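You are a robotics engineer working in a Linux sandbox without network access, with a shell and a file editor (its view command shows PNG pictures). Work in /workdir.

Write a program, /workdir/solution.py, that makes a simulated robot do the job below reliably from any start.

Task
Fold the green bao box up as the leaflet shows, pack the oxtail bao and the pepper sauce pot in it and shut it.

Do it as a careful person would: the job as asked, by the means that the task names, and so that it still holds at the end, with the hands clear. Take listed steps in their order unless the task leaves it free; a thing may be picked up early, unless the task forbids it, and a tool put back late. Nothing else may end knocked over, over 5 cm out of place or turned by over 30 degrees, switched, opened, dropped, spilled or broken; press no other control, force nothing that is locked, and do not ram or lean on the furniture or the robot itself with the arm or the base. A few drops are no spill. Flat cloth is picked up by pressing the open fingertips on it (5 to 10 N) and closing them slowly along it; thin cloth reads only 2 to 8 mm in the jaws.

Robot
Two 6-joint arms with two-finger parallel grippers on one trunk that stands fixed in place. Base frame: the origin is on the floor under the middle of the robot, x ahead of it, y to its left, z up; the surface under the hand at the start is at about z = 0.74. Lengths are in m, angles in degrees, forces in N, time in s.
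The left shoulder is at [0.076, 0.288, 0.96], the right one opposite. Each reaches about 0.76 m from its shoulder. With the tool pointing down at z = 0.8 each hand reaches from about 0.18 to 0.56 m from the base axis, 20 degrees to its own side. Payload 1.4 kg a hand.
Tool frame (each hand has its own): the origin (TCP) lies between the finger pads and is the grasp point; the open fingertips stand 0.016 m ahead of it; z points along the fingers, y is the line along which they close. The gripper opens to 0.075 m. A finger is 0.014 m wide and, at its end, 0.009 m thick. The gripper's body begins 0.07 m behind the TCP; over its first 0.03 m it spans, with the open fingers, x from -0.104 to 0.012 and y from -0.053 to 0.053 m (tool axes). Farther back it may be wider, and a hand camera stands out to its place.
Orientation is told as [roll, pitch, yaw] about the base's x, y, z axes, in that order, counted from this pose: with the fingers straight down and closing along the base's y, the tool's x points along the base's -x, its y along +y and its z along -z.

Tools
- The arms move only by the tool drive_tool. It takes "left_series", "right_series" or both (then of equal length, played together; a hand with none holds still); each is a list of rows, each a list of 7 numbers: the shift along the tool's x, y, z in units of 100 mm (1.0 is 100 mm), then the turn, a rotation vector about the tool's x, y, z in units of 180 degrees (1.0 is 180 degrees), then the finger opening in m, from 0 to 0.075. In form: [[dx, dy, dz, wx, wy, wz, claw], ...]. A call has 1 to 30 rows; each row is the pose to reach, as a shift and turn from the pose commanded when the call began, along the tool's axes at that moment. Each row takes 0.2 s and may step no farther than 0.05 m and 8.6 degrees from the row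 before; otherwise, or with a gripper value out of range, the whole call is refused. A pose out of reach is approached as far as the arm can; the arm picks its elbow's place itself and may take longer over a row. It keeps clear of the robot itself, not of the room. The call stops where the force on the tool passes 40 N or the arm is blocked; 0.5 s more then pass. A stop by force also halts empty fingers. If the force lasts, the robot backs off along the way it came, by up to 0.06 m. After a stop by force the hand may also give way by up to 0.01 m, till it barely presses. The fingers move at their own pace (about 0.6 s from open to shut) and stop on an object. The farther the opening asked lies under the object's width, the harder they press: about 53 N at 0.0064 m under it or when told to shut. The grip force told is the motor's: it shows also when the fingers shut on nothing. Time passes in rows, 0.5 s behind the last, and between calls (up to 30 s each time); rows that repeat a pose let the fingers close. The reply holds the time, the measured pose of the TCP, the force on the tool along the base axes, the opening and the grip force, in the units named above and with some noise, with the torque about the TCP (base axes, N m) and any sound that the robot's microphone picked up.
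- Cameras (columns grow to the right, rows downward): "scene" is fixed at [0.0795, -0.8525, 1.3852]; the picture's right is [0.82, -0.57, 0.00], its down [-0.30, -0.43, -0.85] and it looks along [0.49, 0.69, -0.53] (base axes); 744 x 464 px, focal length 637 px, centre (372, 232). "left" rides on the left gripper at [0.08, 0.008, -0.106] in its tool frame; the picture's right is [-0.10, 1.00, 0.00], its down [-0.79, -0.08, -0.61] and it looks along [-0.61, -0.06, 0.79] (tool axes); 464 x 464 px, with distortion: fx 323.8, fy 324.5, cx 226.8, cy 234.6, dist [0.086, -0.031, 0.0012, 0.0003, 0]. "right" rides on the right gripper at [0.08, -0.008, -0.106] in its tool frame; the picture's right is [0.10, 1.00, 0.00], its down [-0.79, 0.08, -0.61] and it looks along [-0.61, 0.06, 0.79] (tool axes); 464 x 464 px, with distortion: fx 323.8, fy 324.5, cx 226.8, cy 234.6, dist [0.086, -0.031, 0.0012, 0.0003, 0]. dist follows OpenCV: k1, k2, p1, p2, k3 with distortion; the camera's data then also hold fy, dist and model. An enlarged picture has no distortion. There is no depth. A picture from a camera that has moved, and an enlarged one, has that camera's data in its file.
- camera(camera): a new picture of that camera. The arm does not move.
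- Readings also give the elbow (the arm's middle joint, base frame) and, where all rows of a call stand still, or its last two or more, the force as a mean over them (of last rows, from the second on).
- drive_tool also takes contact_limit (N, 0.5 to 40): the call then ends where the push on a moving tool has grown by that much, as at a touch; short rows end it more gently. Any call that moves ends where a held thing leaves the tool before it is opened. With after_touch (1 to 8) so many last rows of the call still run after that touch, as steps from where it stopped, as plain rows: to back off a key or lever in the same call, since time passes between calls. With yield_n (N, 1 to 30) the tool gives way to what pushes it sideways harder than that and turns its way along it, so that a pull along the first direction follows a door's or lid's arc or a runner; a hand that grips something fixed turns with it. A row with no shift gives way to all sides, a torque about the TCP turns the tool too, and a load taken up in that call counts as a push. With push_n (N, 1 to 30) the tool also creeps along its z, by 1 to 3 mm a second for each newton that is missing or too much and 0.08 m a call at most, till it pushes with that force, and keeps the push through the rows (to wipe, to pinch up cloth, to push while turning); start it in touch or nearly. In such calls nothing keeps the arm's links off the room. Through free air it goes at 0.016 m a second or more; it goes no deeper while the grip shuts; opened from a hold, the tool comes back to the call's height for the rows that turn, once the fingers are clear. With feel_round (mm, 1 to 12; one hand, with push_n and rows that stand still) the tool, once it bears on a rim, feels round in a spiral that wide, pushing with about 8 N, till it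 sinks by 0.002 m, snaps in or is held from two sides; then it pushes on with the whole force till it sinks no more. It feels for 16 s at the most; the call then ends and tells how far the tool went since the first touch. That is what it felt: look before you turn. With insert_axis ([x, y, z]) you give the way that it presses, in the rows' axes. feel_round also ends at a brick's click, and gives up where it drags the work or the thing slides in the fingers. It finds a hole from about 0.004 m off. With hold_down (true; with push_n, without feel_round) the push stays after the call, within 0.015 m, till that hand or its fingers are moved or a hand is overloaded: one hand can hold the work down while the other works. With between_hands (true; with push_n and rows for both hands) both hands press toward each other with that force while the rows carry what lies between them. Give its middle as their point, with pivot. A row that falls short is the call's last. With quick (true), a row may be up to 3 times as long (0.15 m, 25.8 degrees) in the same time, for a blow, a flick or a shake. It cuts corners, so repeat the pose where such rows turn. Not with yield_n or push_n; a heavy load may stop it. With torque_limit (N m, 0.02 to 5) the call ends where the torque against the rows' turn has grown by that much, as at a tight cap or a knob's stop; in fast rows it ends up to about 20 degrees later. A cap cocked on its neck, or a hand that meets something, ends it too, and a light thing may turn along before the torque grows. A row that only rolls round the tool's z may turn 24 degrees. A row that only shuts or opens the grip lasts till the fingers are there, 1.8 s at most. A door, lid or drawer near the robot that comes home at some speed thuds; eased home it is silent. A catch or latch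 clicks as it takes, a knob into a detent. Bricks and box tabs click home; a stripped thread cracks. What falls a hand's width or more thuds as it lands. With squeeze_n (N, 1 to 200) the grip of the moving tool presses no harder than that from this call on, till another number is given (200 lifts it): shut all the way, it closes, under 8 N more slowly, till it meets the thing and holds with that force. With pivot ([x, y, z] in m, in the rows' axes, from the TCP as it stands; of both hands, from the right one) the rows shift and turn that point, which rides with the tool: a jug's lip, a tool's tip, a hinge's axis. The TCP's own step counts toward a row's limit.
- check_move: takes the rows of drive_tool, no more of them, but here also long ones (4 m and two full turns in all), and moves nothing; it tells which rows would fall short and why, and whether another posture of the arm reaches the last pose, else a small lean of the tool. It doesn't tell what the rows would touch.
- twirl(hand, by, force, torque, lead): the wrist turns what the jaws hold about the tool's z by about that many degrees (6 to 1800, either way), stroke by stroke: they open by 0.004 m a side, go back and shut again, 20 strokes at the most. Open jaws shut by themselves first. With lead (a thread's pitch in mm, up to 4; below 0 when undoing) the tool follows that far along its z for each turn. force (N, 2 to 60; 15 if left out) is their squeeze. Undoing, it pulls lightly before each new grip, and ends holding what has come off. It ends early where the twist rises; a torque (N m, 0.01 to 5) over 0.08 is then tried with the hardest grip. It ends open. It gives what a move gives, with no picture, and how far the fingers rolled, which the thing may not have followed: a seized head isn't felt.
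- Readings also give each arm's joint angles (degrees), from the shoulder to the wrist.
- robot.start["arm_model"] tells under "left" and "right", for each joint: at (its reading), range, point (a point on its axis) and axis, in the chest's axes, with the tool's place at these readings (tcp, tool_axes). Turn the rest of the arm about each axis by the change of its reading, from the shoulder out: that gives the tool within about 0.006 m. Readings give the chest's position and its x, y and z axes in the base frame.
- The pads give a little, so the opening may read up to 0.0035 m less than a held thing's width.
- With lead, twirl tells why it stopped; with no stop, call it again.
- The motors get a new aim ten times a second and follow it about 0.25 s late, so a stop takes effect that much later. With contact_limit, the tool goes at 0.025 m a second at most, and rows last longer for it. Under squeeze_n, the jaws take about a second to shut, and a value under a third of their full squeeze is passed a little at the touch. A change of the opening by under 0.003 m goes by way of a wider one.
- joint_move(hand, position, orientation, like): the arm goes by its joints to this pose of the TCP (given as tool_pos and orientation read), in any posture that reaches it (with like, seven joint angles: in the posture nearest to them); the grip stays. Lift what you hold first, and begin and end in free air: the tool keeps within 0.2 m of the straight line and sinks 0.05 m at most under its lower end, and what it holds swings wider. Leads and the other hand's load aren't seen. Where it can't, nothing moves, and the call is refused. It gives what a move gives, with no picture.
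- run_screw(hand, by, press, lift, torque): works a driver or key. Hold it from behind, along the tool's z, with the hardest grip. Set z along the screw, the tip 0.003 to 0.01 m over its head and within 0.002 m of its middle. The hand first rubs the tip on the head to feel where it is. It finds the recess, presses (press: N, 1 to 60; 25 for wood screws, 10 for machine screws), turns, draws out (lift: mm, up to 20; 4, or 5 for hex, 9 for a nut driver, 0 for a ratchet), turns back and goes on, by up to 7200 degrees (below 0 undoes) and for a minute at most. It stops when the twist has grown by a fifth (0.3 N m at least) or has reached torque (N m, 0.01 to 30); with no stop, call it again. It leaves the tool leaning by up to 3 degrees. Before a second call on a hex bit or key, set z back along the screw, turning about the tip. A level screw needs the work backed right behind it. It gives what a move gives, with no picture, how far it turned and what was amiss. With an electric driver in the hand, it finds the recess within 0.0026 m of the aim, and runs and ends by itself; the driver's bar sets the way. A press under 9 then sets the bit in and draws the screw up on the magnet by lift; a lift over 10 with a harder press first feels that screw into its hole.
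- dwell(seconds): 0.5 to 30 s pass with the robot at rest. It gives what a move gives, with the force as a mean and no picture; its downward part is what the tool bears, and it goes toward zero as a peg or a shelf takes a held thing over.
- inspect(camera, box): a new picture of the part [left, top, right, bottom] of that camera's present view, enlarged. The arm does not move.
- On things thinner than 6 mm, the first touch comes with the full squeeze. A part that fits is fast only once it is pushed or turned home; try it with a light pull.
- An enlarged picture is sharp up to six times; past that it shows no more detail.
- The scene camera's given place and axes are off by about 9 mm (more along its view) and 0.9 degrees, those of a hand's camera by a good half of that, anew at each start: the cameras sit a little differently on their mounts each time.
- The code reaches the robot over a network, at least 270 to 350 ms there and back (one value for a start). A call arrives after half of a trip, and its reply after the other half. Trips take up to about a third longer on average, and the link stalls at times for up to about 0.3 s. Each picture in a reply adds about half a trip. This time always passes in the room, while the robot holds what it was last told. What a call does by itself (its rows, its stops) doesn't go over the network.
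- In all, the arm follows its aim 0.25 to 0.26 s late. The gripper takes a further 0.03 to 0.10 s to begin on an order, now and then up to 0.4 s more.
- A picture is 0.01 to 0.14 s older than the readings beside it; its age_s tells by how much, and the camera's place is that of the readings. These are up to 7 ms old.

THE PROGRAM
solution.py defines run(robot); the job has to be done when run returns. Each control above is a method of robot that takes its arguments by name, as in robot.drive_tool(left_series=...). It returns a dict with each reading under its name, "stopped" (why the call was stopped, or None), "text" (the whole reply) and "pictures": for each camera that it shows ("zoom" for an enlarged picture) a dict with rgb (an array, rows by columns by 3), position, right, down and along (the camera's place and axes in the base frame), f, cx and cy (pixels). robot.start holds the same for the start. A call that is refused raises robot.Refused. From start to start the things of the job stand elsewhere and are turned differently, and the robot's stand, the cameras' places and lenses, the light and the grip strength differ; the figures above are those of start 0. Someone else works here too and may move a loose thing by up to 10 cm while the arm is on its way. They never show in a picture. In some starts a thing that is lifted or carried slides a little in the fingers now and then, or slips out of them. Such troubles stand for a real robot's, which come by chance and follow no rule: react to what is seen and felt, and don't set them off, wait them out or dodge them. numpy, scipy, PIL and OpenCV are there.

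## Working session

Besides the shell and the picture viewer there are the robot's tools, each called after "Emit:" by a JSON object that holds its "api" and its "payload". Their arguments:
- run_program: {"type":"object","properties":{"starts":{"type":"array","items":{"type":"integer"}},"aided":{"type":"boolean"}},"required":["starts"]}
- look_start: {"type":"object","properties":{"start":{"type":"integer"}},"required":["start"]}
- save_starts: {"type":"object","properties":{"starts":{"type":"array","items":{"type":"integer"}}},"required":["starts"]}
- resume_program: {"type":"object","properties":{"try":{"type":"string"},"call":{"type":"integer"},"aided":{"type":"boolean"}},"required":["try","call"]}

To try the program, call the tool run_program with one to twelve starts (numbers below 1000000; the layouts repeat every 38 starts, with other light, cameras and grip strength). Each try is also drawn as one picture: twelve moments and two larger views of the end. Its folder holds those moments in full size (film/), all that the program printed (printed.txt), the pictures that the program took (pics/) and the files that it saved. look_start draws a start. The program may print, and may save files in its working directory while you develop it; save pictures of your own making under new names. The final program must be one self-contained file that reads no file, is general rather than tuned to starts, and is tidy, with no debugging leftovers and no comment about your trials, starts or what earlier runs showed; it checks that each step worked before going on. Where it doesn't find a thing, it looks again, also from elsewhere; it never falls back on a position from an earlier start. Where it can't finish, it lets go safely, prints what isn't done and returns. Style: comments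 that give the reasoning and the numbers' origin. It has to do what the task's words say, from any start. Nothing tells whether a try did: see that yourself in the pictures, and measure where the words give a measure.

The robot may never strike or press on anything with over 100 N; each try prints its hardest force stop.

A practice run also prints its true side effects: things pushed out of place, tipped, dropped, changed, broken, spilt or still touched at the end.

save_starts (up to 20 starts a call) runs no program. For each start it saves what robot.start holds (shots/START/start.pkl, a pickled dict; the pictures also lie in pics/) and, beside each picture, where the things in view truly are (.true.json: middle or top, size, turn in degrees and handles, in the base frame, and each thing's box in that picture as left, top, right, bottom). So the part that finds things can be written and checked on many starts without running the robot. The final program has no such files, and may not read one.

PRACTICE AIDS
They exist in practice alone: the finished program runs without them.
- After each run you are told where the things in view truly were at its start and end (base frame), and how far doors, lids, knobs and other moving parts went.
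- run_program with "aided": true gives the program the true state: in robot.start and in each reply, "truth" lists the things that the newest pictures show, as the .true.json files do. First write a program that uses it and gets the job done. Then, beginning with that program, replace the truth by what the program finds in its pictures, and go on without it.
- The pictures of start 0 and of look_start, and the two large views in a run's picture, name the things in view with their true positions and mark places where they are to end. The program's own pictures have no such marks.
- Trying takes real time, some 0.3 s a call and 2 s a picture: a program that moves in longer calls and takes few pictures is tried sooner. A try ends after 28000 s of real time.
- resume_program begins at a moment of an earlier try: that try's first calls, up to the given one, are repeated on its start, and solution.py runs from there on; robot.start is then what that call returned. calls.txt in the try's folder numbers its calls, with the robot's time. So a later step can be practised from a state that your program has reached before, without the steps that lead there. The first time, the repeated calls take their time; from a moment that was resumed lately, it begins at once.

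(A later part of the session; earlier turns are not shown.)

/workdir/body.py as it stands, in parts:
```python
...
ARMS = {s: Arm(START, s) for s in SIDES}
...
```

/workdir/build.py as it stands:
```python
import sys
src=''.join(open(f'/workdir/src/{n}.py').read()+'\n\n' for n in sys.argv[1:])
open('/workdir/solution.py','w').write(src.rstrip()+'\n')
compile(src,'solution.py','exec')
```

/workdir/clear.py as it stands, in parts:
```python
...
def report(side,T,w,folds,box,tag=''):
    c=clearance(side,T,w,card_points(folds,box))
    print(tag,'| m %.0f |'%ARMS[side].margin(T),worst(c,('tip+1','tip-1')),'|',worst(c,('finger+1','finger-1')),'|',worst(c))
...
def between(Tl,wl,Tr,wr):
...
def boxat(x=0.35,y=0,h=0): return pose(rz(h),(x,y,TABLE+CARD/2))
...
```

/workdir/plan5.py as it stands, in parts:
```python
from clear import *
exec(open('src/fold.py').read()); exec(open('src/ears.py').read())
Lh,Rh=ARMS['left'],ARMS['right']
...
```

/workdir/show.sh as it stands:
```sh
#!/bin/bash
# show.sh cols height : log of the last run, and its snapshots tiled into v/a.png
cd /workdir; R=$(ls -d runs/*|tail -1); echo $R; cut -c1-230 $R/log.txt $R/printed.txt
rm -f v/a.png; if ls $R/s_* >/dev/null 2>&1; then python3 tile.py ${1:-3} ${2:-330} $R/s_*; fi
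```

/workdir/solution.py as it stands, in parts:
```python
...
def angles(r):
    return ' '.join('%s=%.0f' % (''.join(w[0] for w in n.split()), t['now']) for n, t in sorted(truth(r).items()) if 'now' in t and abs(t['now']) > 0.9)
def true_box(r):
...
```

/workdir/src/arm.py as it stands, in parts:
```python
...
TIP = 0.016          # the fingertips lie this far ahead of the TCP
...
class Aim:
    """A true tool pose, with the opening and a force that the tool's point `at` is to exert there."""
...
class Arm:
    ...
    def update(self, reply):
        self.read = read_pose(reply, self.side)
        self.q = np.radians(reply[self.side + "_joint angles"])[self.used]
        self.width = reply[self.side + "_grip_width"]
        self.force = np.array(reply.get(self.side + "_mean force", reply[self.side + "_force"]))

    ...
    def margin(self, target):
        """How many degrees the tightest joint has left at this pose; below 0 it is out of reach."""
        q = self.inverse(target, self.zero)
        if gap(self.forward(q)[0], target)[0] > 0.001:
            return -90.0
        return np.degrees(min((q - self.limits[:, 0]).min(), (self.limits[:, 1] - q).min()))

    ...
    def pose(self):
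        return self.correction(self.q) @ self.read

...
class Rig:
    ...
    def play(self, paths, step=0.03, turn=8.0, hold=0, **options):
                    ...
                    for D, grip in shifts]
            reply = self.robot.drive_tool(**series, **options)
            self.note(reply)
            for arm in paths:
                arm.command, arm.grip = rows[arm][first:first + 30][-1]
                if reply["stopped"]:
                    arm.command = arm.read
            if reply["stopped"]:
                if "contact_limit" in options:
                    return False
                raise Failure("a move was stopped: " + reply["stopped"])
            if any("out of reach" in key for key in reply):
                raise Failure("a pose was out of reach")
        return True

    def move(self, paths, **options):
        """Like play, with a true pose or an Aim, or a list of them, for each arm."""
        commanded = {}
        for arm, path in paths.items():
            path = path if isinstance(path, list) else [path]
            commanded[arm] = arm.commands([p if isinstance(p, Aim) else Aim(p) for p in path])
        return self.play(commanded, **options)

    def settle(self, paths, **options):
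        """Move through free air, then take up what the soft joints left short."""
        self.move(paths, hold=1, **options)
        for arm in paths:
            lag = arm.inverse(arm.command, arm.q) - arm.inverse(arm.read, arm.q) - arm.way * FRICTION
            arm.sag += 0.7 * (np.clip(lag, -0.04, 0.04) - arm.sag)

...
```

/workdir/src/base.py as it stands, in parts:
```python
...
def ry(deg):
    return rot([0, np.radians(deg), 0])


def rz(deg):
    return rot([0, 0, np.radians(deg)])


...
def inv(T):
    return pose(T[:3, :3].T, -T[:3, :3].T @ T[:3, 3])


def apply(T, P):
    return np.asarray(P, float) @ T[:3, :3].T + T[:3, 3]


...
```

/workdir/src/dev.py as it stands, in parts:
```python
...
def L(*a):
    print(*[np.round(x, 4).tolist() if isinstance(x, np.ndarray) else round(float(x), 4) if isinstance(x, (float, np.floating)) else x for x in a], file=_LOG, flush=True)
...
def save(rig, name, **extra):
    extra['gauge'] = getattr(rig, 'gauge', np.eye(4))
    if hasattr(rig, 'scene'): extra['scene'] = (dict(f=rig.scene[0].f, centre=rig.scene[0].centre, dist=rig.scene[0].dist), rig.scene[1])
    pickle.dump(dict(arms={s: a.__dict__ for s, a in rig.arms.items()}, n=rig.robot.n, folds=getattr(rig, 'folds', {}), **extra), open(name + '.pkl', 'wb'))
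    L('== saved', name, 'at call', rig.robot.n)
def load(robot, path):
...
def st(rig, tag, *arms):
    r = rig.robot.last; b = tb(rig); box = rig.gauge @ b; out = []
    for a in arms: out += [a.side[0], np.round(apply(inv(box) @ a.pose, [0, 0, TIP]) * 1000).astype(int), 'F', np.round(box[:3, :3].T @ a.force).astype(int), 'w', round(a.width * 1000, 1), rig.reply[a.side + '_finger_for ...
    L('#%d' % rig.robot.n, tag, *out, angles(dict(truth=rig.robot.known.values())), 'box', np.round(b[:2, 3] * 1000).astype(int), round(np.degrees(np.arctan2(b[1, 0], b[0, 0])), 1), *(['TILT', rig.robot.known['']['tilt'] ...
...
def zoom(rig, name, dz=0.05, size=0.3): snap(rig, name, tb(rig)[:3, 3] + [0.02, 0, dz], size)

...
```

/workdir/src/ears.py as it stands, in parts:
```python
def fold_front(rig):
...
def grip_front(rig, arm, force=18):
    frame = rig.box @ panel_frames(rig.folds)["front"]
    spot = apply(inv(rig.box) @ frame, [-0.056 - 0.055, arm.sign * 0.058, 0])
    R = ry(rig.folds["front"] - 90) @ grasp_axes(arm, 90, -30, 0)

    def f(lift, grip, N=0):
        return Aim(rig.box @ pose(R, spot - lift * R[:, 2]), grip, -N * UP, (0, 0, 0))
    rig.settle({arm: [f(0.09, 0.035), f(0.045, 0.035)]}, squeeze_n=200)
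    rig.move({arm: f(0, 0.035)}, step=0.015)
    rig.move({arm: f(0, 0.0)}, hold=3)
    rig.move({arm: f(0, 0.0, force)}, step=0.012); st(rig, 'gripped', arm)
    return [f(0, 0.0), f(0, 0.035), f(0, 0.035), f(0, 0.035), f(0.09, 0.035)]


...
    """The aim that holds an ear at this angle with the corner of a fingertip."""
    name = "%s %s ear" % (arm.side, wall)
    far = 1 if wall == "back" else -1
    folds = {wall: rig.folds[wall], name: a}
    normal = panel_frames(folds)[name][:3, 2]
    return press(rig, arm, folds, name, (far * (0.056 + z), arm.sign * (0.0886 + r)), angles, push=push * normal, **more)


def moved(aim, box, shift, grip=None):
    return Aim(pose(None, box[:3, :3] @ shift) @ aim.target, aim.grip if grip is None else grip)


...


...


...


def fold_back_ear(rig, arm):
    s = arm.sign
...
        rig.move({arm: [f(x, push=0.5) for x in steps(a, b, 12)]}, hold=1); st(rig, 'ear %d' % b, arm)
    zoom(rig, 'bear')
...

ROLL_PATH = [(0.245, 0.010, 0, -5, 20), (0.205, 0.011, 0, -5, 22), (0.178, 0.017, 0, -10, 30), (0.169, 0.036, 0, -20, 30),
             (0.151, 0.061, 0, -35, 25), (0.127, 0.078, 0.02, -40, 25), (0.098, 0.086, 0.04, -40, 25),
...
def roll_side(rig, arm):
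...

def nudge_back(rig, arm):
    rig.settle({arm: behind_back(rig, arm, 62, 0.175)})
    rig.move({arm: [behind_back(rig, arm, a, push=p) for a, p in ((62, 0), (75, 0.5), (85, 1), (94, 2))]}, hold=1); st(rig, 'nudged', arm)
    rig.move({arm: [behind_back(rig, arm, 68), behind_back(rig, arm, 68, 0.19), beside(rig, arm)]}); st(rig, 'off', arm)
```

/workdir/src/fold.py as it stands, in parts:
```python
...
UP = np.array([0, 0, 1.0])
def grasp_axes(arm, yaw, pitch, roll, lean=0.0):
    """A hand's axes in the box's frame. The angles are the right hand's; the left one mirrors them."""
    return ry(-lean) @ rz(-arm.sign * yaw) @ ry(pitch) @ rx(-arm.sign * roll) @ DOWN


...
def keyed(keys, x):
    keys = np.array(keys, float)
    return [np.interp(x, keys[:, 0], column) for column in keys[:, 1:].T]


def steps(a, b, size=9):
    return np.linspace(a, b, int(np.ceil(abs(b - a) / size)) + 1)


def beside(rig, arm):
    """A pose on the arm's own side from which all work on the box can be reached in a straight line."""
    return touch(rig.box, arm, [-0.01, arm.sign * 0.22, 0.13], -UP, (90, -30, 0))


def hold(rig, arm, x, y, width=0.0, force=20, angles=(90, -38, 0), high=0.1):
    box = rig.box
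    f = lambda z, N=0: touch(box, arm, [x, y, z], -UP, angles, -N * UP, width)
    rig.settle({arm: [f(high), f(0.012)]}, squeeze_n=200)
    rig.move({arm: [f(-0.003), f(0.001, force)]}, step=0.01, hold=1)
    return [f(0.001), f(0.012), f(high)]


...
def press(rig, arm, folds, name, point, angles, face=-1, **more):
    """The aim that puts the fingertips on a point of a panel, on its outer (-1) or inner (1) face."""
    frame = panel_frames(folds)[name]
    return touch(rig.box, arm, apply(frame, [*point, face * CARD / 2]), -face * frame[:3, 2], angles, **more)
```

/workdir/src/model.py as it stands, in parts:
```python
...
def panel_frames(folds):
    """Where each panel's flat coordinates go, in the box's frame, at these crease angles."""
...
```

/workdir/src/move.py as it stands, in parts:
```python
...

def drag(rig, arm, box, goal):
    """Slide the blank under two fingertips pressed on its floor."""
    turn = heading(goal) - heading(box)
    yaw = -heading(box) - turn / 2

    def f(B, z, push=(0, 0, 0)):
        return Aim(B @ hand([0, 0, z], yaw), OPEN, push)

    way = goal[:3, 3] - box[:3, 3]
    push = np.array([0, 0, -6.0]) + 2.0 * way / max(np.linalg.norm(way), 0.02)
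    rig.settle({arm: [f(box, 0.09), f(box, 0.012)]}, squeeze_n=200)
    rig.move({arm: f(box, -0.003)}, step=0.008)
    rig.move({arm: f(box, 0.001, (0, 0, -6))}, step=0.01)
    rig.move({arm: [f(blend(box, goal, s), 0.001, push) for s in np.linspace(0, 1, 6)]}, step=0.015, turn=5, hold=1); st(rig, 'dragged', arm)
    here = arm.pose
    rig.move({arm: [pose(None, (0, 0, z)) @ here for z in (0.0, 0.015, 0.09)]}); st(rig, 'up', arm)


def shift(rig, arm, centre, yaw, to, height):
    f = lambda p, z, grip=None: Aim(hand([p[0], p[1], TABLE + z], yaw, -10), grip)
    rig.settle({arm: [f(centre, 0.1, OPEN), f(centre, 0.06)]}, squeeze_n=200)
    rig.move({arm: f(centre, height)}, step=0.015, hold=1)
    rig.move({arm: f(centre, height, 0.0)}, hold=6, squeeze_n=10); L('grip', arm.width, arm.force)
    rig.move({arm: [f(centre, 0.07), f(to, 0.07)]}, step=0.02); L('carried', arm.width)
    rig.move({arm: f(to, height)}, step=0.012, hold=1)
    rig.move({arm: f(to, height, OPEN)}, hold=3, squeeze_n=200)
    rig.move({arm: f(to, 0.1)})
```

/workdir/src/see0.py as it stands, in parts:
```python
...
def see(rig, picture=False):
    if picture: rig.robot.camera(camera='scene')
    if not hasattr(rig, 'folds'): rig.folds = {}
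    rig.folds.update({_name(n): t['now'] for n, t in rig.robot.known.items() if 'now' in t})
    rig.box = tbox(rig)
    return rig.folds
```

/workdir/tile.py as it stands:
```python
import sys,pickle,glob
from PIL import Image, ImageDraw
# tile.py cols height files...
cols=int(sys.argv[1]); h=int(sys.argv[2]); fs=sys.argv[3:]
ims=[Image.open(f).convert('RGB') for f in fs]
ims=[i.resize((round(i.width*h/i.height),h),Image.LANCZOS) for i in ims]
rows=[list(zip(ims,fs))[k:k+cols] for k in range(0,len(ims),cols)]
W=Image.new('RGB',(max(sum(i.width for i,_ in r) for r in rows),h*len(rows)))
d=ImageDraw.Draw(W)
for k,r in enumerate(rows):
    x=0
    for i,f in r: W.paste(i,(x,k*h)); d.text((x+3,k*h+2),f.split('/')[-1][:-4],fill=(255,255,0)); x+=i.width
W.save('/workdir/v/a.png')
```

Emit:
{"api": "resume_program", "payload": {"try": "041_start0", "call": 171, "aided": true}}

```text
start 0: the program ran to its end; ended at 496 s after 58 calls; force stops 0; side effects: bao box front is still touched; bao box left front ear is still touched; picture: runs/049_start0/film.png
truly, at the start (base frame, m): green bao box middle [0.37, -0.074, 0.741], turned -84.0 degrees; oxtail bao middle [0.436, 0.278, 0.761], turned 51.0 degrees; green bao box inside top [0.374, -0.074, 0.742], turned -84.0 degrees; pepper sauce pot middle [0.504, -0.331, 0.756], turned -177.0 degrees; green bao box left wall top middle [0.354, 0.085, 0.741], turned to 0.0 degrees (shut 90.0, open 0.0); green bao box left outer wall middle [0.358, 0.049, 0.741], turned to -0.0 degrees (shut 90.0, open 0.0); green bao box left inner wall middle [0.351, 0.12, 0.741], turned to 0.0 degrees (shut 90.0, open 0.0); green bao box left front ear middle [0.272, 0.029, 0.741], turned to -0.0 degrees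 (shut 90.0, open 0.0); green bao box left back ear middle [0.446, 0.047, 0.741], turned to 0.0 degrees (shut 90.0, open 0.0); green bao box right wall top middle [0.387, -0.234, 0.741], turned to 0.0 degrees (shut 90.0, open 0.0); green bao box right inner wall middle [0.39, -0.269, 0.741], turned to 0.0 degrees (shut 90.0, open 0.0); green bao box right outer wall middle [0.383, -0.198, 0.741], turned to -0.0 degrees (shut 90.0, open 0.0); green bao box right front ear middle [0.294, -0.196, 0.741], turned to -0.0 degrees (shut 90.0, open 0.0); green bao box front wall middle [0.282, -0.083, 0.741], turned to 0.0 degrees (shut 90.0, open 0.0); green bao box right back ear middle [0.469, -0.178, 0.741], turned to 0.0 degrees (shut 90.0, open 0.0); green bao box back wall middle [0.46, -0.065, 0.741], turned to -0.0 degrees (shut 90.0, open 0.0)
truly, at the end (base frame, m): green bao box middle [0.375, 0.039, 0.762], turned -72.0 degrees; green bao box inside top [0.378, 0.04, 0.763], turned -72.0 degrees; pepper sauce pot middle [0.362, -0.425, 0.756], turned -177.0 degrees; green bao box left front ear middle [0.317, 0.101, 0.815], turned to 93.7 degrees (shut 90.0, open 0.0); green bao box right front ear middle [0.371, -0.063, 0.775], turned to 85.8 degrees (shut 90.0, open 0.0); green bao box front wall middle [0.32, 0.013, 0.794], turned to 82.8 degrees (shut 90.0, open 0.0); green bao box left outer wall middle [0.337, 0.154, 0.789], turned to -0.6 degrees (shut 90.0, open 0.0); green bao box left back ear middle [0.39, 0.135, 0.82], turned to 67.4 degrees (shut 90.0, open 0.0); green bao box left wall top middle [0.326, 0.187, 0.797], turned to -0.5 degrees (shut 90.0, open 0.0); green bao box right outer wall middle [0.412, -0.078, 0.741], turned to 12.8 degrees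 (shut 90.0, open 0.0); green bao box left inner wall middle [0.315, 0.22, 0.805], turned to 0.4 degrees (shut 90.0, open 0.0); green bao box right wall top middle [0.424, -0.112, 0.741], turned to 0.6 degrees (shut 90.0, open 0.0); green bao box right back ear middle [0.458, -0.053, 0.772], turned to 38.9 degrees (shut 90.0, open 0.0); green bao box back wall middle [0.44, 0.052, 0.793], turned to 71.8 degrees (shut 90.0, open 0.0); green bao box left lid wing middle [0.439, 0.142, 0.9], turned to 0.6 degrees (shut 90.0, open 0.0); green bao box right inner wall middle [0.435, -0.145, 0.741], turned to 0.2 degrees (shut 90.0, open 0.0)
truly, parts that move: green bao box left wall top turns from 90 (shut) to 0 (open) degrees: 0 at the start, -0.5 to 0 on the way, -0.5 at the end; green bao box left outer wall turns from 90 (shut) to 0 (open) degrees: -0 at the start, -0.6 to 0.4 on the way, -0.6 at the end; green bao box left inner wall turns from 90 (shut) to 0 (open) degrees: 0 at the start, 0 to 0.6 on the way, 0.4 at the end; green bao box left front ear turns from 90 (shut) to 0 (open) degrees: -0 at the start, -7.9 to 124.2 on the way, 93.7 at the end; green bao box left back ear turns from 90 (shut) to 0 (open) degrees: 0 at the start, -6.2 to 124.1 on the way, 67.4 at the end; green bao box right wall top turns from 90 (shut) to 0 (open) degrees: 0 at the start, -0.5 to 0.9 on the way, 0.6 at the end; green bao box right inner wall turns from 90 (shut) to 0 (open) degrees: 0 at the start, 0 to 0.5 on the way, 0.2 at the end; green bao box right outer wall turns from 90 (shut) to 0 (open) degrees: -0 at the start, -1.1 to 12.8 on the way, 12.8 at the end
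```

```bash
cd /workdir; sed -i "s/if 'now' in t and abs(t\['now'\]) > 0.9/if 'now' in t and abs(t['now']) > 1.5/" src/dev.py; ./show.sh 4 280 | sed -E 's/ (l|r)(b|f)e=-?1 / /g; s/ (l|r)(b|f)e=-?1 / /g'
```

```text
runs/049_start0
resume left off by [0.0007, 0.2236]
resume right off by [0.0006, 0.2236]
#175 held l [-2, 29, 4] F [0, -1, 18] w 44.4 0.1 bw=83 box [378, -10] 14.4
#180 caught r [-127, -32, 17] F [-5, -1, -2] w 0.0 41.1 bw=83 fw=12 box [378, -10] 14.4
#181 carried r [-75, -32, 66] F [-3, 0, 2] w 0.0 40.5 bw=83 fw=81 box [378, -10] 14.4
#182 let go r [-133, -30, 64] F [2, 0, 0] w 0.0 40.1 bw=83 fw=39 box [378, -10] 14.4
#187 held l [-2, 198, 3] F [-1, 1, 20] w 74.9 0.1 bw=83 fw=39 box [378, -11] 14.7
#188 over r [-29, -42, 25] F [-5, -3, 6] w 0.0 40.6 bw=83 fw=144 lfe=-5 rfe=-5 box [378, -10] 14.8
#190 eased r [-100, -52, 122] F [-2, 0, -1] w 0.0 41.3 bw=83 fw=85 rfe=-1 box [378, -10] 14.8
#191 begin bw=83 fw=85 rfe=-1 box [378, -11] 14.3
== saved walls at call 191
#195 gripped l [-63, 52, 39] F [-2, 1, 17] w 1.6 53.1 bw=82 fw=84 rfe=-1 box [380, -11] 14.3
#197 behind r [91, -146, 40] F [-1, -3, 2] w 0.0 40.7 bw=79 fw=84 rbe=-2 box [380, -11] 14.2
#199 ear 45 r [53, -141, 45] F [3, -4, -1] w 0.0 41.2 bw=99 fw=88 rbe=12 rlw=-4 box [380, -11] 14.2 TILT 4
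#200 ear 100 r [41, -139, 38] F [0, -10, 2] w 0.0 40.9 bw=100 fw=85 rbe=16 row=-1 box [383, -6] 16.8
#201 ear 162 r [42, -138, 38] F [-5, -11, 6] w 0.0 40.8 bw=96 fw=86 rbe=17 box [387, 7] 22.5
#203 eased r [6, -175, 58] F [1, 1, -2] w 0.0 40.7 bw=83 fw=86 rbe=39 box [386, 4] 20.3
#205 behind r [-77, -123, 37] F [3, -2, -1] w 0.0 40.1 bw=83 fw=86 rbe=39 box [385, 2] 19.2
#206 ear 45 r [-40, -122, 33] F [1, -2, 0] w 18.2 0.1 bw=83 fw=86 rbe=39 rfe=51 box [385, 2] 18.9
#207 ear 125 r [-54, -73, 32] F [1, -1, 1] w 59.6 0.6 bw=83 fw=85 rbe=39 rfe=121 box [385, 1] 18.7
#208 squeezed r [-54, -63, 32] F [2, -2, 0] w 12.4 0.5 bw=82 fw=86 rbe=39 rfe=161 box [386, 2] 19.2
#209 eased r [-37, -126, 96] F [-2, 2, 0] w 40.0 0.1 bw=82 fw=85 rbe=39 rfe=86 box [385, 1] 18.3
#215 gripped r [-62, -53, 37] F [0, -1, 17] w 1.4 53.1 bw=81 fw=85 rbe=39 rfe=86 box [381, -7] 14.7
#217 behind l [86, 141, 35] F [0, 3, -2] w 0.0 41.0 bw=71 fw=85 lbe=-6 rbe=39 rfe=86 box [381, -7] 14.4
#219 ear 45 l [46, 133, 42] F [-1, 4, 2] w 0.0 40.5 bw=79 fw=85 lbe=32 rbe=39 rfe=86 box [381, -7] 14.4
#220 ear 100 l [24, 87, 42] F [-3, 1, 4] w 0.0 40.6 bw=77 fw=86 lbe=100 rbe=39 rfe=86 box [387, -11] 11.8
#221 ear 162 l [18, 71, 17] F [-6, 7, 11] w 0.0 40.6 bw=78 fw=86 lbe=124 rbe=39 rfe=86 box [387, -11] 11.8
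#223 eased l [20, 166, 59] F [2, -2, -2] w 0.0 40.9 bw=71 fw=86 lbe=68 rbe=39 rfe=86 box [387, -11] 12.0
#225 behind l [-80, 120, 38] F [-1, 1, 1] w 0.0 40.7 bw=71 fw=86 lbe=68 rbe=39 rfe=86 box [387, -11] 12.0
#226 ear 45 l [-48, 120, 31] F [0, 1, 1] w 17.8 0.1 bw=71 fw=85 lbe=68 lfe=57 rbe=39 rfe=86 box [387, -11] 12.0
#227 ear 125 l [-58, 70, 33] F [0, 1, 0] w 59.3 0.0 bw=71 fw=85 lbe=68 lfe=124 rbe=39 rfe=86 box [387, -10] 12.2
#228 squeezed l [-38, 60, 36] F [4, 0, 1] w 49.5 52.7 bw=71 fw=84 lbe=68 lfe=109 rbe=39 rfe=86 box [383, -9] 14.6
   #229 drive_tool stopped in row 6 (left hand): the held thing left the tool; the commanded pose is now the measured one {'stopped in row 6 (left hand)': 'the held thing left the tool; the commanded pose is now the measured one'}
FAILURE a move was stopped: stopped in row 6 (left hand): the held thing left the tool; the commanded pose is now the measured one
```

View /workdir/v/a.png

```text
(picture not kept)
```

```bash
cd /workdir
python3 - <<'E'
s=open('src/ears.py').read()
a=s.index("def ear_aim"); b=s.index("ROLL_PATH =")
s=s[:a]+'''def ear_aim(rig, arm, wall, a, z, r, angles, push=0.0, **more):
    """The aim that holds an ear at this angle with the corner of a fingertip."""
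    name = "%s %s ear" % (arm.side, wall)
    far = 1 if wall == "back" else -1
    folds = {wall: rig.folds[wall], name: a}
    normal = panel_frames(folds)[name][:3, 2]
    return press(rig, arm, folds, name, (far * (0.056 + z), arm.sign * (0.0886 + r)), angles, push=push * normal, **more)


def moved(aim, box, shift, grip=None):
    return Aim(pose(None, box[:3, :3] @ shift) @ aim.target, aim.grip if grip is None else grip)


def start_back_ear(rig, arm, a, **more):
    return ear_aim(rig, arm, "back", a, 0.032, 0.040, keyed([(0, 0, 5, 62), (100, 18, 0, 62)], a), **more)


def finish_back_ear(rig, arm, a, **more):
    angles = keyed([(45, 90, -38, -18, 14), (110, 90, -36, -14, 10), (160, 90, -28, -20, 10)], a)
    return ear_aim(rig, arm, "back", a, np.interp(a, [60, 130], [0.034, 0.028]), 0.036, angles, **more)


def on_front_ear(rig, arm, a, **more):
    r = np.interp(a, [40, 90], [0.040, 0.033])
    width = np.interp(a, [30, 75, 110, 145, 163], [0.0, 0.055, 0.050, 0.027, 0.012])
    return ear_aim(rig, arm, "front", a, 0.032, r, (90, -48, 0), width=width, finger=arm.sign, **more)


def fold_back_ear(rig, arm):
    s = arm.sign
    f = lambda a, **k: start_back_ear(rig, arm, a, **k)
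    rig.settle({arm: [moved(f(-20), rig.box, [0, s * 0.07, 0.03]), moved(f(-20), rig.box, [0, s * 0.035, 0])]})
    rig.move({arm: f(-20)}); st(rig, 'behind', arm)
    rig.move({arm: [f(x, push=0.5) for x in steps(-20, 105, 12)]}, hold=1); st(rig, 'started', arm); zoom(rig, 'start')
    rig.move({arm: [f(75), moved(f(50), rig.box, [0, s * 0.02, 0]), moved(f(50), rig.box, [-0.01, s * 0.07, 0.03])]})
    f = lambda a, **k: finish_back_ear(rig, arm, a, **k)
    rig.settle({arm: [moved(f(45), rig.box, [-0.02, s * 0.05, 0.03]), moved(f(45), rig.box, [-0.005, s * 0.015, 0])]}); st(rig, 'again', arm)
    for a, b in ((45, 110), (110, 160)):
        rig.move({arm: [f(x, push=0.5) for x in steps(a, b, 12)]}, hold=1); st(rig, 'ear %d' % b, arm)
    zoom(rig, 'bear')
    rig.move({arm: [f(x) for x in steps(160, 70, 15)] + [moved(f(70), rig.box, [-0.01, s * 0.05, 0.02])]}); st(rig, 'eased', arm)


def fold_front_ear(rig, arm):
    s = arm.sign
    f = lambda a, **k: on_front_ear(rig, arm, a, **k)
    rig.settle({arm: [moved(f(-18), rig.box, [0.02, s * 0.06, 0.05]), moved(f(-18), rig.box, [0, s * 0.04, 0])]})
    rig.move({arm: f(-18)}); st(rig, 'behind', arm)
    for a, b in ((-18, 110), (110, 163)):
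        rig.move({arm: [f(x, push=0.5) for x in steps(a, b, 12)]}, hold=2); st(rig, 'ear %d' % b, arm)
    rig.move({arm: [f(x) for x in steps(163, 80, 15)] + [moved(f(80), rig.box, [0, s * 0.05, 0.04])]}); st(rig, 'eased', arm)


'''+s[b:]
open('src/ears.py','w').write(s)
E
cat > plan6.py <<'E'
from clear import *
exec(open('src/fold.py').read()); exec(open('src/ears.py').read())
Lh,Rh=ARMS['left'],ARMS['right']
class R: box=boxat(0.375,0,0); folds={'back':83,'front':86}
def chk(fn,a,F,tag):
    m=[]
    for arm,h in ((Rh,15),(Rh,0),(Lh,15)):
        R.box=boxat(0.378,-0.009,h); m.append(round(arm.margin(fn(R,arm,a).target)))
    R.box=boxat(0.378,-0.009,0); A=fn(R,Rh,a); report('right',A.target,A.grip,dict(R.folds,**F),R.box,f'{tag} {a} {m}')
for a in (-20,0,40,75,105): chk(start_back_ear,a,{'right back ear':max(a,0)},'start')
for a in (45,75,110,135,160): chk(finish_back_ear,a,{'right back ear':a},'finish')
for a in (-18,30,75,110,145,163): chk(on_front_ear,a,{'right back ear':85,'right front ear':max(a,0)},'front')
E
python3 plan6.py
```

```text
start -20 [-90, 26, 28] | m 26 | tip+1-right back ear 13 | finger+1-right back ear 13 | body-right wing 20
start 0 [-90, 26, 28] | m 26 | tip+1-right back ear -0 | finger+1-right back ear -1 | body-table 19
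start 40 [-90, 27, 27] | m 27 | tip+1-right back ear 1 | finger+1-right back ear 6 | body-right inner 17
start 75 [-10, 27, 27] | m 27 | tip+1-right back ear 1 | finger+1-right back ear 9 | body-right wing 5
start 105 [-12, 27, 27] | m 27 | tip+1-right back ear 1 | finger+1-right back ear 3 | body-right wing -8
finish 45 [42, 30, 22] | m 30 | tip+1-right back ear -4 | finger+1-right back ear -6 | body-right wing 22
finish 75 [44, 32, 26] | m 32 | tip+1-right back ear -2 | finger+1-right back ear -4 | body-right wing 24
finish 110 [45, 35, 31] | m 35 | tip-1-right back ear 0 | finger-1-right back ear 1 | body-right front ear 12
finish 135 [45, 38, 37] | m 38 | tip-1-right back ear 2 | finger-1-right back ear 3 | body-right front ear 12
finish 160 [47, 41, 42] | m 41 | tip-1-right back ear 2 | finger-1-right back ear 5 | body-right front ear 16
front -18 [20, 29, 15] | m 29 | tip-1-right front ear 7 | finger-1-right front ear 7 | camera-table 33
front 30 [19, 37, 20] | m 37 | tip-1-right front ear -0 | finger-1-right front ear -2 | camera-table 25
front 75 [25, 34, 21] | m 34 | tip-1-right front ear 1 | finger-1-right front ear 1 | camera-table 26
front 110 [31, 37, 25] | m 37 | tip-1-right front ear 1 | finger-1-right front ear 2 | camera-right inner 19
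front 145 [35, 37, 28] | m 37 | tip-1-right front ear 0 | finger-1-right front ear 2 | camera-right inner 17
front 163 [36, 37, 28] | m 37 | tip+1-front -0 | finger+1-front -2 | camera-right inner 16
```

```bash
cd /workdir; python3 - <<'E'
s=open('src/ears.py').read()
s=s.replace("keyed([(0, 0, 5, 62), (100, 18, 0, 62)], a)","keyed([(0, 0, 0, 64), (90, 10, -4, 70)], a)").replace("steps(-20, 105, 12)","steps(-20, 92, 12)")
s=s.replace("rig.move({arm: [f(75), moved(f(50)","rig.move({arm: [f(70), moved(f(45)").replace("moved(f(50), rig.box, [-0.01","moved(f(45), rig.box, [-0.01")
s=s.replace("[moved(f(45), rig.box, [-0.02, s * 0.05, 0.03]), moved(f(45), rig.box, [-0.005, s * 0.015, 0])]","[moved(f(25), rig.box, [-0.02, s * 0.06, 0.03]), moved(f(25), rig.box, [0, s * 0.02, 0])]").replace("((45, 110), (110, 160))","((25, 110), (110, 160))")
open('src/ears.py','w').write(s)
s=open('src/move.py').read()
a=s.index("def drag(");b=s.index("def shift")
s=s[:a]+'''def drag(rig, goal, N=9):
    """Slide the blank to a goal under two fingers pressed on its side flaps."""
    box = rig.box
    spots = {arm: np.array([0.0, arm.sign * 0.19, 0]) for arm in rig.arms.values()}

    def f(arm, p, z, push=(0, 0, 0)):
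        R = grasp_axes(arm, 0, -5, 0)
        return Aim(pose(R, p + UP * z - R @ [0, 0, TIP]), 0.0, push)

    def tips():
        return {arm: apply(arm.pose, [0, 0, TIP]) * [1, 1, 0] + UP * box[2, 3] for arm in spots}

    rig.settle({a: [f(a, apply(box, spots[a]), z) for z in (0.1, 0.012)] for a in spots}, squeeze_n=200)
    rig.move({a: [f(a, apply(box, spots[a]), 0, -UP * n) for n in (0, N)] for a in spots}, step=0.008, hold=1)
    spots = {arm: apply(inv(box), p) for arm, p in tips().items()}
    for share in (0.5, 0.55, 0.65, 0.75):
        here = tips()
        way = {a: apply(goal, spots[a]) - here[a] for a in spots}
        L('way', *[np.round(w[:2] * 1000) for w in way.values()])
        if max(np.linalg.norm(w) for w in way.values()) < 0.006:
            break
        push = {a: N * (share * way[a] / max(np.linalg.norm(way[a]), 0.006) - UP) for a in spots}
        rig.move({a: [f(a, here[a], 0, push[a]), f(a, here[a] + way[a], 0, push[a])] for a in spots}, step=0.01, hold=1); st(rig, 'dragged')
    rig.move({a: [f(a, p, 0, -UP * 2), f(a, p, 0.012), f(a, p, 0.1)] for a, p in tips().items()}); st(rig, 'up')


'''+s[b:]
open('src/move.py','w').write(s)
s=open('src/arm.py').read()
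s=s.replace("""                if "contact_limit" in options:
                    return False""","""                if "contact_limit" in options or "left the tool" in reply["stopped"]:
                    return False""")
open('src/arm.py','w').write(s)
E
cat > src/g2.py <<'E'
@guarded
def run(robot):
    rig, d = load(robot, '041_start0/walls'); Lh, Rh = rig.left, rig.right
    rig.folds.update(front=0, back=83)
    see(rig, True); quiet(True); fold_front(rig); quiet(False); rig.folds['front'] = 85; see(rig); st(rig, 'begin')
    if rig.folds['front'] < 70: return
    drag(rig, pose(None, (0.378, 0, rig.box[2, 3]))); see(rig); rig.move({Lh: beside(rig, Lh), Rh: beside(rig, Rh)}); save(rig, 'walls')
    for holder, arm in ((Lh, Rh), (Rh, Lh)):
        up = hold(rig, holder, 0.0, holder.sign * 0.2, 0.075, 18, high=0.1); see(rig)
        fold_back_ear(rig, arm); see(rig)
        fold_front_ear(rig, arm); see(rig); rig.move({arm: beside(rig, arm)})
        if arm is Lh: nudge_back(rig, Lh)
        rig.move({holder: up + [beside(rig, holder)]}); see(rig)
    save(rig, 'ears')
    up = grip_front(rig, Rh); see(rig)
    roll_side(rig, Lh); st(rig, 'end')
E
cat >> src/dev.py <<'E'
_Q = [False]
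def quiet(v): _Q[0] = v
_st = st
def st(rig, tag, *arms):
    if not _Q[0]: _st(rig, tag, *arms)
E
python3 build.py base model vision0 arm calib dev see0 fold move walls ears g2
```

```text
(no output)
```

Emit:
{"api": "resume_program", "payload": {"try": "041_start0", "call": 171, "aided": true}}

```text
start 0: the program ran to its end; ended at 525 s after 63 calls; force stops 0; side effects: bao box right inner is still touched; picture: runs/050_start0/film.png
truly, at the start (base frame, m): green bao box middle [0.37, -0.074, 0.741], turned -84.0 degrees; oxtail bao middle [0.436, 0.278, 0.761], turned 51.0 degrees; green bao box inside top [0.374, -0.074, 0.742], turned -84.0 degrees; pepper sauce pot middle [0.504, -0.331, 0.756], turned -177.0 degrees; green bao box left wall top middle [0.354, 0.085, 0.741], turned to 0.0 degrees (shut 90.0, open 0.0); green bao box left outer wall middle [0.358, 0.049, 0.741], turned to -0.0 degrees (shut 90.0, open 0.0); green bao box left inner wall middle [0.351, 0.12, 0.741], turned to 0.0 degrees (shut 90.0, open 0.0); green bao box left front ear middle [0.272, 0.029, 0.741], turned to -0.0 degrees (shut 90.0, open 0.0); green bao box left back ear middle [0.446, 0.047, 0.741], turned to 0.0 degrees (shut 90.0, open 0.0); green bao box right wall top middle [0.387, -0.234, 0.741], turned to 0.0 degrees (shut 90.0, open 0.0); green bao box right inner wall middle [0.39, -0.269, 0.741], turned to 0.0 degrees (shut 90.0, open 0.0); green bao box right outer wall middle [0.383, -0.198, 0.741], turned to -0.0 degrees (shut 90.0, open 0.0); green bao box right front ear middle [0.294, -0.196, 0.741], turned to -0.0 degrees (shut 90.0, open 0.0); green bao box front wall middle [0.282, -0.083, 0.741], turned to 0.0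 degrees (shut 90.0, open 0.0); green bao box right back ear middle [0.469, -0.178, 0.741], turned to 0.0 degrees (shut 90.0, open 0.0); green bao box back wall middle [0.46, -0.065, 0.741], turned to -0.0 degrees (shut 90.0, open 0.0)
truly, at the end (base frame, m): green bao box middle [0.402, -0.008, 0.741], turned -86.0 degrees; oxtail bao middle [0.418, 0.5, 0.761], turned 50.0 degrees; green bao box inside top [0.406, -0.008, 0.742], turned -86.0 degrees; pepper sauce pot middle [0.362, -0.425, 0.756], turned -177.0 degrees; green bao box right inner wall middle [0.415, -0.203, 0.741], turned to 0.5 degrees (shut 90.0, open 0.0); green bao box right wall top middle [0.413, -0.168, 0.741], turned to -0.4 degrees (shut 90.0, open 0.0); green bao box right outer wall middle [0.411, -0.132, 0.741], turned to -0.0 degrees (shut 90.0, open 0.0); green bao box left inner wall middle [0.388, 0.187, 0.742], turned to 1.0 degrees (shut 90.0, open 0.0); green bao box left lid wing middle [0.505, 0.107, 0.85], turned to -3.6 degrees (shut 90.0, open 0.0); green bao box left wall top middle [0.391, 0.152, 0.741], turned to 1.2 degrees (shut 90.0, open 0.0); green bao box right front ear middle [0.351, -0.125, 0.773], turned to 0.8 degrees (shut 90.0, open 0.0); green bao box left back ear middle [0.443, 0.084, 0.781], turned to 89.9 degrees (shut 90.0, open 0.0); green bao box left outer wall middle [0.393, 0.116, 0.741], turned to -0.0 degrees (shut 90.0, open 0.0); green bao box right back ear middle [0.456, -0.095, 0.781], turned to 85.2 degrees (shut 90.0, open 0.0); green bao box left front ear middle [0.339, 0.101, 0.773], turned to 8.1 degrees (shut 90.0, open 0.0); green bao box right lid wing middle [0.519, -0.108, 0.851], turned to 0.2 degrees (shut 90.0, open 0.0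)
truly, parts that move: green bao box left wall top turns from 90 (shut) to 0 (open) degrees: 0 at the start, -0.5 to 9.5 on the way, 1.2 at the end; green bao box left outer wall turns from 90 (shut) to 0 (open) degrees: -0 at the start, -12.4 to 3.5 on the way, -0 at the end; green bao box left inner wall turns from 90 (shut) to 0 (open) degrees: 0 at the start, 0 to 1 on the way, 1 at the end; green bao box left front ear turns from 90 (shut) to 0 (open) degrees: -0 at the start, -8 to 20.6 on the way, 8.1 at the end; green bao box left back ear turns from 90 (shut) to 0 (open) degrees: 0 at the start, -1.1 to 165.7 on the way, 89.9 at the end; green bao box right wall top turns from 90 (shut) to 0 (open) degrees: 0 at the start, -0.5 to 9.8 on the way, -0.4 at the end; green bao box right inner wall turns from 90 (shut) to 0 (open) degrees: 0 at the start, 0 to 1 on the way, 0.5 at the end; green bao box right outer wall turns from 90 (shut) to 0 (open) degrees: -0 at the start, -13.1 to 3.4 on the way, -0 at the end
```

```bash
cd /workdir; ./show.sh 4 280
```

```text
runs/050_start0
resume left off by [0.0007, 0.2236]
resume right off by [0.0006, 0.2236]
#191 begin bw=82 fw=85 box [379, -10] 14.6
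way [46.0, 19.0] [-49.0, 7.0]
#194 dragged bw=82 fw=84 llw=-4 box [377, -4] 4.7
way [2.0, 1.0] [-4.0, -1.0]
#195 up bw=82 fw=84 llw=-4 box [377, -4] 4.8
== saved walls at call 196
#200 behind r [80, -124, 30] F [2, -2, -1] w 0.0 40.4 bw=72 fw=84 llw=-4 box [377, -4] 4.8
#201 started r [20, -93, 28] F [6, -4, -3] w 0.0 40.9 bw=92 fw=84 llw=-4 rbe=85 box [376, -4] 4.5
#204 again r [57, -148, 35] F [-3, 0, 2] w 0.0 40.7 bw=83 fw=84 llw=-4 rbe=44 box [376, -4] 4.4
#205 ear 110 r [22, -80, 30] F [-1, -1, 1] w 0.0 40.9 bw=88 fw=84 llw=-4 rbe=123 box [376, -4] 4.5
#206 ear 160 r [44, -59, 25] F [-1, 0, 1] w 0.0 40.9 bw=74 fw=84 llw=-4 rbe=158 box [376, -4] 4.5
#208 eased r [28, -159, 57] F [1, 1, -1] w 0.0 40.8 bw=59 fw=84 llw=-4 rbe=86 box [376, -4] 4.4
#210 behind r [-81, -122, 35] F [1, -1, -2] w 0.0 41.0 bw=59 fw=84 llw=-4 rbe=86 box [376, -4] 4.5
#211 ear 110 r [-63, -115, 28] F [-7, -17, 17] w 49.3 0.0 bw=60 fw=124 lfe=-4 llw=-4 low=4 rbe=86 rfe=22 row=-13 rwt=10 box [380, -2] 5.9 TILT 3
#212 ear 163 r [-70, -68, 26] F [-2, 0, 2] w 12.0 0.0 bw=61 fw=104 llw=-4 rbe=86 rfe=9 box [381, 0] 5.7
#213 eased r [-79, -148, 73] F [3, -1, -2] w 54.0 0.1 bw=61 fw=85 llw=-4 rbe=86 rfe=9 box [386, -1] 7.3
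#219 behind l [89, 130, 11] F [-1, 0, 0] w 0.0 39.1 bw=62 fw=85 llw=-4 rbe=86 rfe=9 box [386, -1] 7.3
#220 started l [37, 93, 38] F [1, 2, 0] w 0.0 38.3 bw=92 fw=85 lbe=77 llw=-4 rbe=86 rfe=9 box [386, -1] 7.0 TILT 1
#223 again l [69, 148, 38] F [-1, 2, 1] w 0.0 38.8 bw=85 fw=85 lbe=39 llw=-4 rbe=86 rfe=9 box [386, -1] 7.0
#224 ear 110 l [47, 89, 41] F [0, 3, 2] w 0.0 39.2 bw=86 fw=85 lbe=133 llw=-4 rbe=86 rfe=9 box [386, -1] 7.0
#225 ear 160 l [51, 57, 25] F [-1, 2, 0] w 0.0 38.4 bw=64 fw=84 lbe=166 llw=-4 rbe=86 rfe=9 box [386, -1] 7.0
#227 eased l [41, 158, 65] F [3, -2, -3] w 0.0 38.8 bw=63 fw=84 lbe=90 llw=-4 rbe=86 rfe=9 box [386, -1] 7.0
#229 behind l [-80, 121, 36] F [-1, 1, 1] w 0.0 38.8 bw=63 fw=84 lbe=90 llw=-4 rbe=86 rfe=9 box [386, -1] 7.0
#230 ear 110 l [-64, 116, 26] F [-7, 17, 19] w 49.5 0.0 bw=64 fw=126 lbe=90 lfe=21 llw=-4 low=-12 lwt=10 rbe=85 rfe=-4 row=3 box [397, -7] 5.1 TILT 3
#231 ear 163 l [-73, 72, 24] F [-2, 1, 0] w 12.1 0.0 bw=64 fw=100 lbe=90 lfe=9 llw=-4 rbe=85 box [398, -9] 4.9
#232 eased l [-84, 154, 71] F [0, -1, -2] w 54.5 0.0 bw=64 fw=85 lbe=90 lfe=8 llw=-4 rbe=85 box [402, -8] 3.9
   #234 drive_tool None {'left hand out of reach, approached as far as the arm can': 'row 13 (row 13: joint 4 at its end (1 is at the shoulder); short by 0.011 m and 8.0 degrees)'}
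FAILURE a pose was out of reach
```

View /workdir/v/a.png

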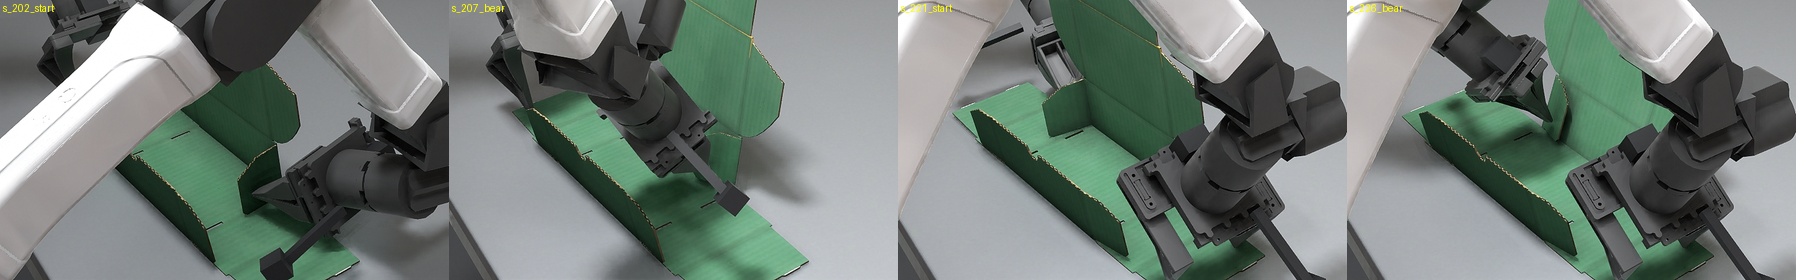

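```bash
cd /workdir
cat > plan6.py <<'E'
from clear import *
exec(open('src/fold.py').read()); exec(open('src/ears.py').read()); exec(open('src/walls.py').read())
Lh,Rh=ARMS['left'],ARMS['right']
class R: box=boxat(0.375,0,0); folds={'back':83,'front':86}
def chk(fn,a,F,tag):
    m=[]
    for arm,x,h in ((Rh,.378,5),(Rh,.378,0),(Rh,.39,0),(Rh,.365,0)):
        R.box=boxat(x,0,h); m.append(round(arm.margin(fn(R,arm,a).target)))
    R.box=boxat(0.378,0,0); A=fn(R,Rh,a); report('right',A.target,A.grip,dict(R.folds,**F),R.box,f'{tag} {a} {m}'); return A
for r,ang in ((0.10,(0,0,65)),(0.10,(10,0,70)),(0.085,(0,0,60)),(0.10,(10,10,60))):
  for a in (52,75,94): chk(lambda R,arm,a: press(R,arm,{'back':a},'lid',(0.056+r,arm.sign*0.09),ang),a,{'back':a,'right back ear':88},f'{r} {ang}')
for y,p in ((0.058,-30),(0.064,-38),(0.066,-45)):
  R.box=boxat(0.378,0,0); H=R.box@pose(ry(-4)@grasp_axes(Lh,90,p,0),apply(panel_frames(R.folds)['front'],[-.111,y,0]))
  report('left',H,0.035,dict(R.folds,**{'left front ear':88,'left back ear':88}),R.box,f'holder {y} {p}')
  print('   ',[between(H,0.002,A.target,A.grip) for A in [finish_back_ear(R,Rh,a) for a in (110,135,160)]+[on_front_ear(R,Rh,a) for a in (110,163)]])
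E
python3 plan6.py
```

```text
0.1 (0, 0, 65) 52 [23, 23, 23, 23] | m 23 | tip+1-right wing -2 | finger+1-right wing -9 | body-right wing 10
0.1 (0, 0, 65) 75 [23, 23, 23, 24] | m 23 | tip+1-right wing -1 | finger+1-right wing -7 | body-right wing 7
0.1 (0, 0, 65) 94 [23, 24, 24, 24] | m 24 | tip+1-right wing 0 | finger-1-right wing 0 | body-right wing 6
0.1 (10, 0, 70) 52 [-90, 4, -90, 15] | m 4 | tip+1-right wing -1 | finger+1-right wing -7 | body-right wing 8
0.1 (10, 0, 70) 75 [-2, 18, 17, 18] | m 18 | tip+1-right wing 1 | finger+1-right wing 1 | body-right wing 8
0.1 (10, 0, 70) 94 [13, 18, 18, 18] | m 18 | tip+1-right wing 0 | finger-1-right wing 3 | body-right wing 10
0.085 (0, 0, 60) 52 [28, 28, 28, 29] | m 28 | tip+1-right wing -2 | finger+1-right wing -10 | body-right wing 3
0.085 (0, 0, 60) 75 [28, 29, 29, 29] | m 29 | tip+1-right wing -1 | finger+1-right wing -8 | body-right wing -2
0.085 (0, 0, 60) 94 [28, 29, 29, 29] | m 29 | tip-1-right wing 0 | finger-1-right wing 0 | body-right wing -1
0.1 (10, 10, 60) 52 [-90, -90, -90, -90] | m -90 | tip+1-right wing -0 | finger+1-right wing -9 | body-right wing 4
0.1 (10, 10, 60) 75 [-90, 11, 5, 16] | m 11 | tip+1-right wing 1 | finger+1-right wing 2 | body-right wing 4
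0.1 (10, 10, 60) 94 [7, 21, 18, 25] | m 21 | tip-1-right wing 1 | finger-1-right wing 4 | body-right wing 13
holder 0.058 -30 | m 46 | tip+1-front 17 | finger+1-left front ear 14 | body-front 32
    ['body-body 35', 'body-body 26', 'body-body 18', 'body-body 51', 'body-body 36']
holder 0.064 -38 | m 40 | tip+1-left front ear 15 | finger+1-left front ear 6 | body-front 33
    ['body-body 53', 'body-finger+1 40', 'body-finger-1 31', 'body-body 66', 'body-body 51']
holder 0.066 -45 | m 36 | tip+1-left front ear 14 | finger+1-left front ear 2 | body-front 33
    ['finger-1-body 62', 'finger+1-body 48', 'finger+1-body 39', 'body-body 80', 'body-body 67']
```

```bash
cd /workdir; python3 - <<'E'
s=open('src/ears.py').read()
a=s.index("def nudge_back")
s=s[:a]+'''def nudge_back(rig, arm):
    f = lambda a, y=0.088, p=0: press(rig, arm, {"back": a}, "lid", (0.156, arm.sign * y), (-6, 0, 68), push=(-p, 0, 0))
    rig.settle({arm: [f(80, 0.19), f(50, 0.17)]})
    rig.move({arm: [f(50)] + [f(a, p=0.5) for a in steps(50, 93)]}, hold=1); st(rig, 'nudged', arm)
    rig.move({arm: [f(72), f(72, 0.18), beside(rig, arm)]}); st(rig, 'off', arm)
'''
s=s.replace("arm.sign * 0.058, 0])","arm.sign * 0.063, 0])").replace("grasp_axes(arm, 90, -30, 0)\n\n    def f(lift","grasp_axes(arm, 90, -37, 0)\n\n    def f(lift")
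s=s.replace("; zoom(rig, 'start')","").replace("    zoom(rig, 'bear')\n","")
open('src/ears.py','w').write(s)
E
cat > src/g2.py <<'E'
@guarded
def run(robot):
    rig, d = load(robot, '041_start0/walls'); Lh, Rh = rig.left, rig.right
    rig.folds.update(front=0, back=83)
    see(rig, True); quiet(True); fold_front(rig); quiet(False); rig.folds['front'] = 85; see(rig); st(rig, 'begin')
    if rig.folds['front'] < 70: return
    drag(rig, pose(rz(-5), (0.378, 0.002, rig.box[2, 3]))); see(rig); rig.move({Lh: beside(rig, Lh), Rh: beside(rig, Rh)}); save(rig, 'walls')
    for holder, arm in ((Lh, Rh), (Rh, Lh)):
        up = grip_front(rig, holder); see(rig); rig.folds['back'] = 83; quiet(True)
        fold_back_ear(rig, arm); see(rig); quiet(False)
        fold_front_ear(rig, arm); see(rig); rig.move({arm: beside(rig, arm)})
        if arm is Rh: rig.move({holder: up + [beside(rig, holder)]}); see(rig)
    nudge_back(rig, Lh); see(rig)
    save(rig, 'ears', up=[a.__dict__ for a in up])
    roll_side(rig, Lh); st(rig, 'end')
E
python3 build.py base model vision0 arm calib dev see0 fold move walls ears g2
```

```text
(no output)
```

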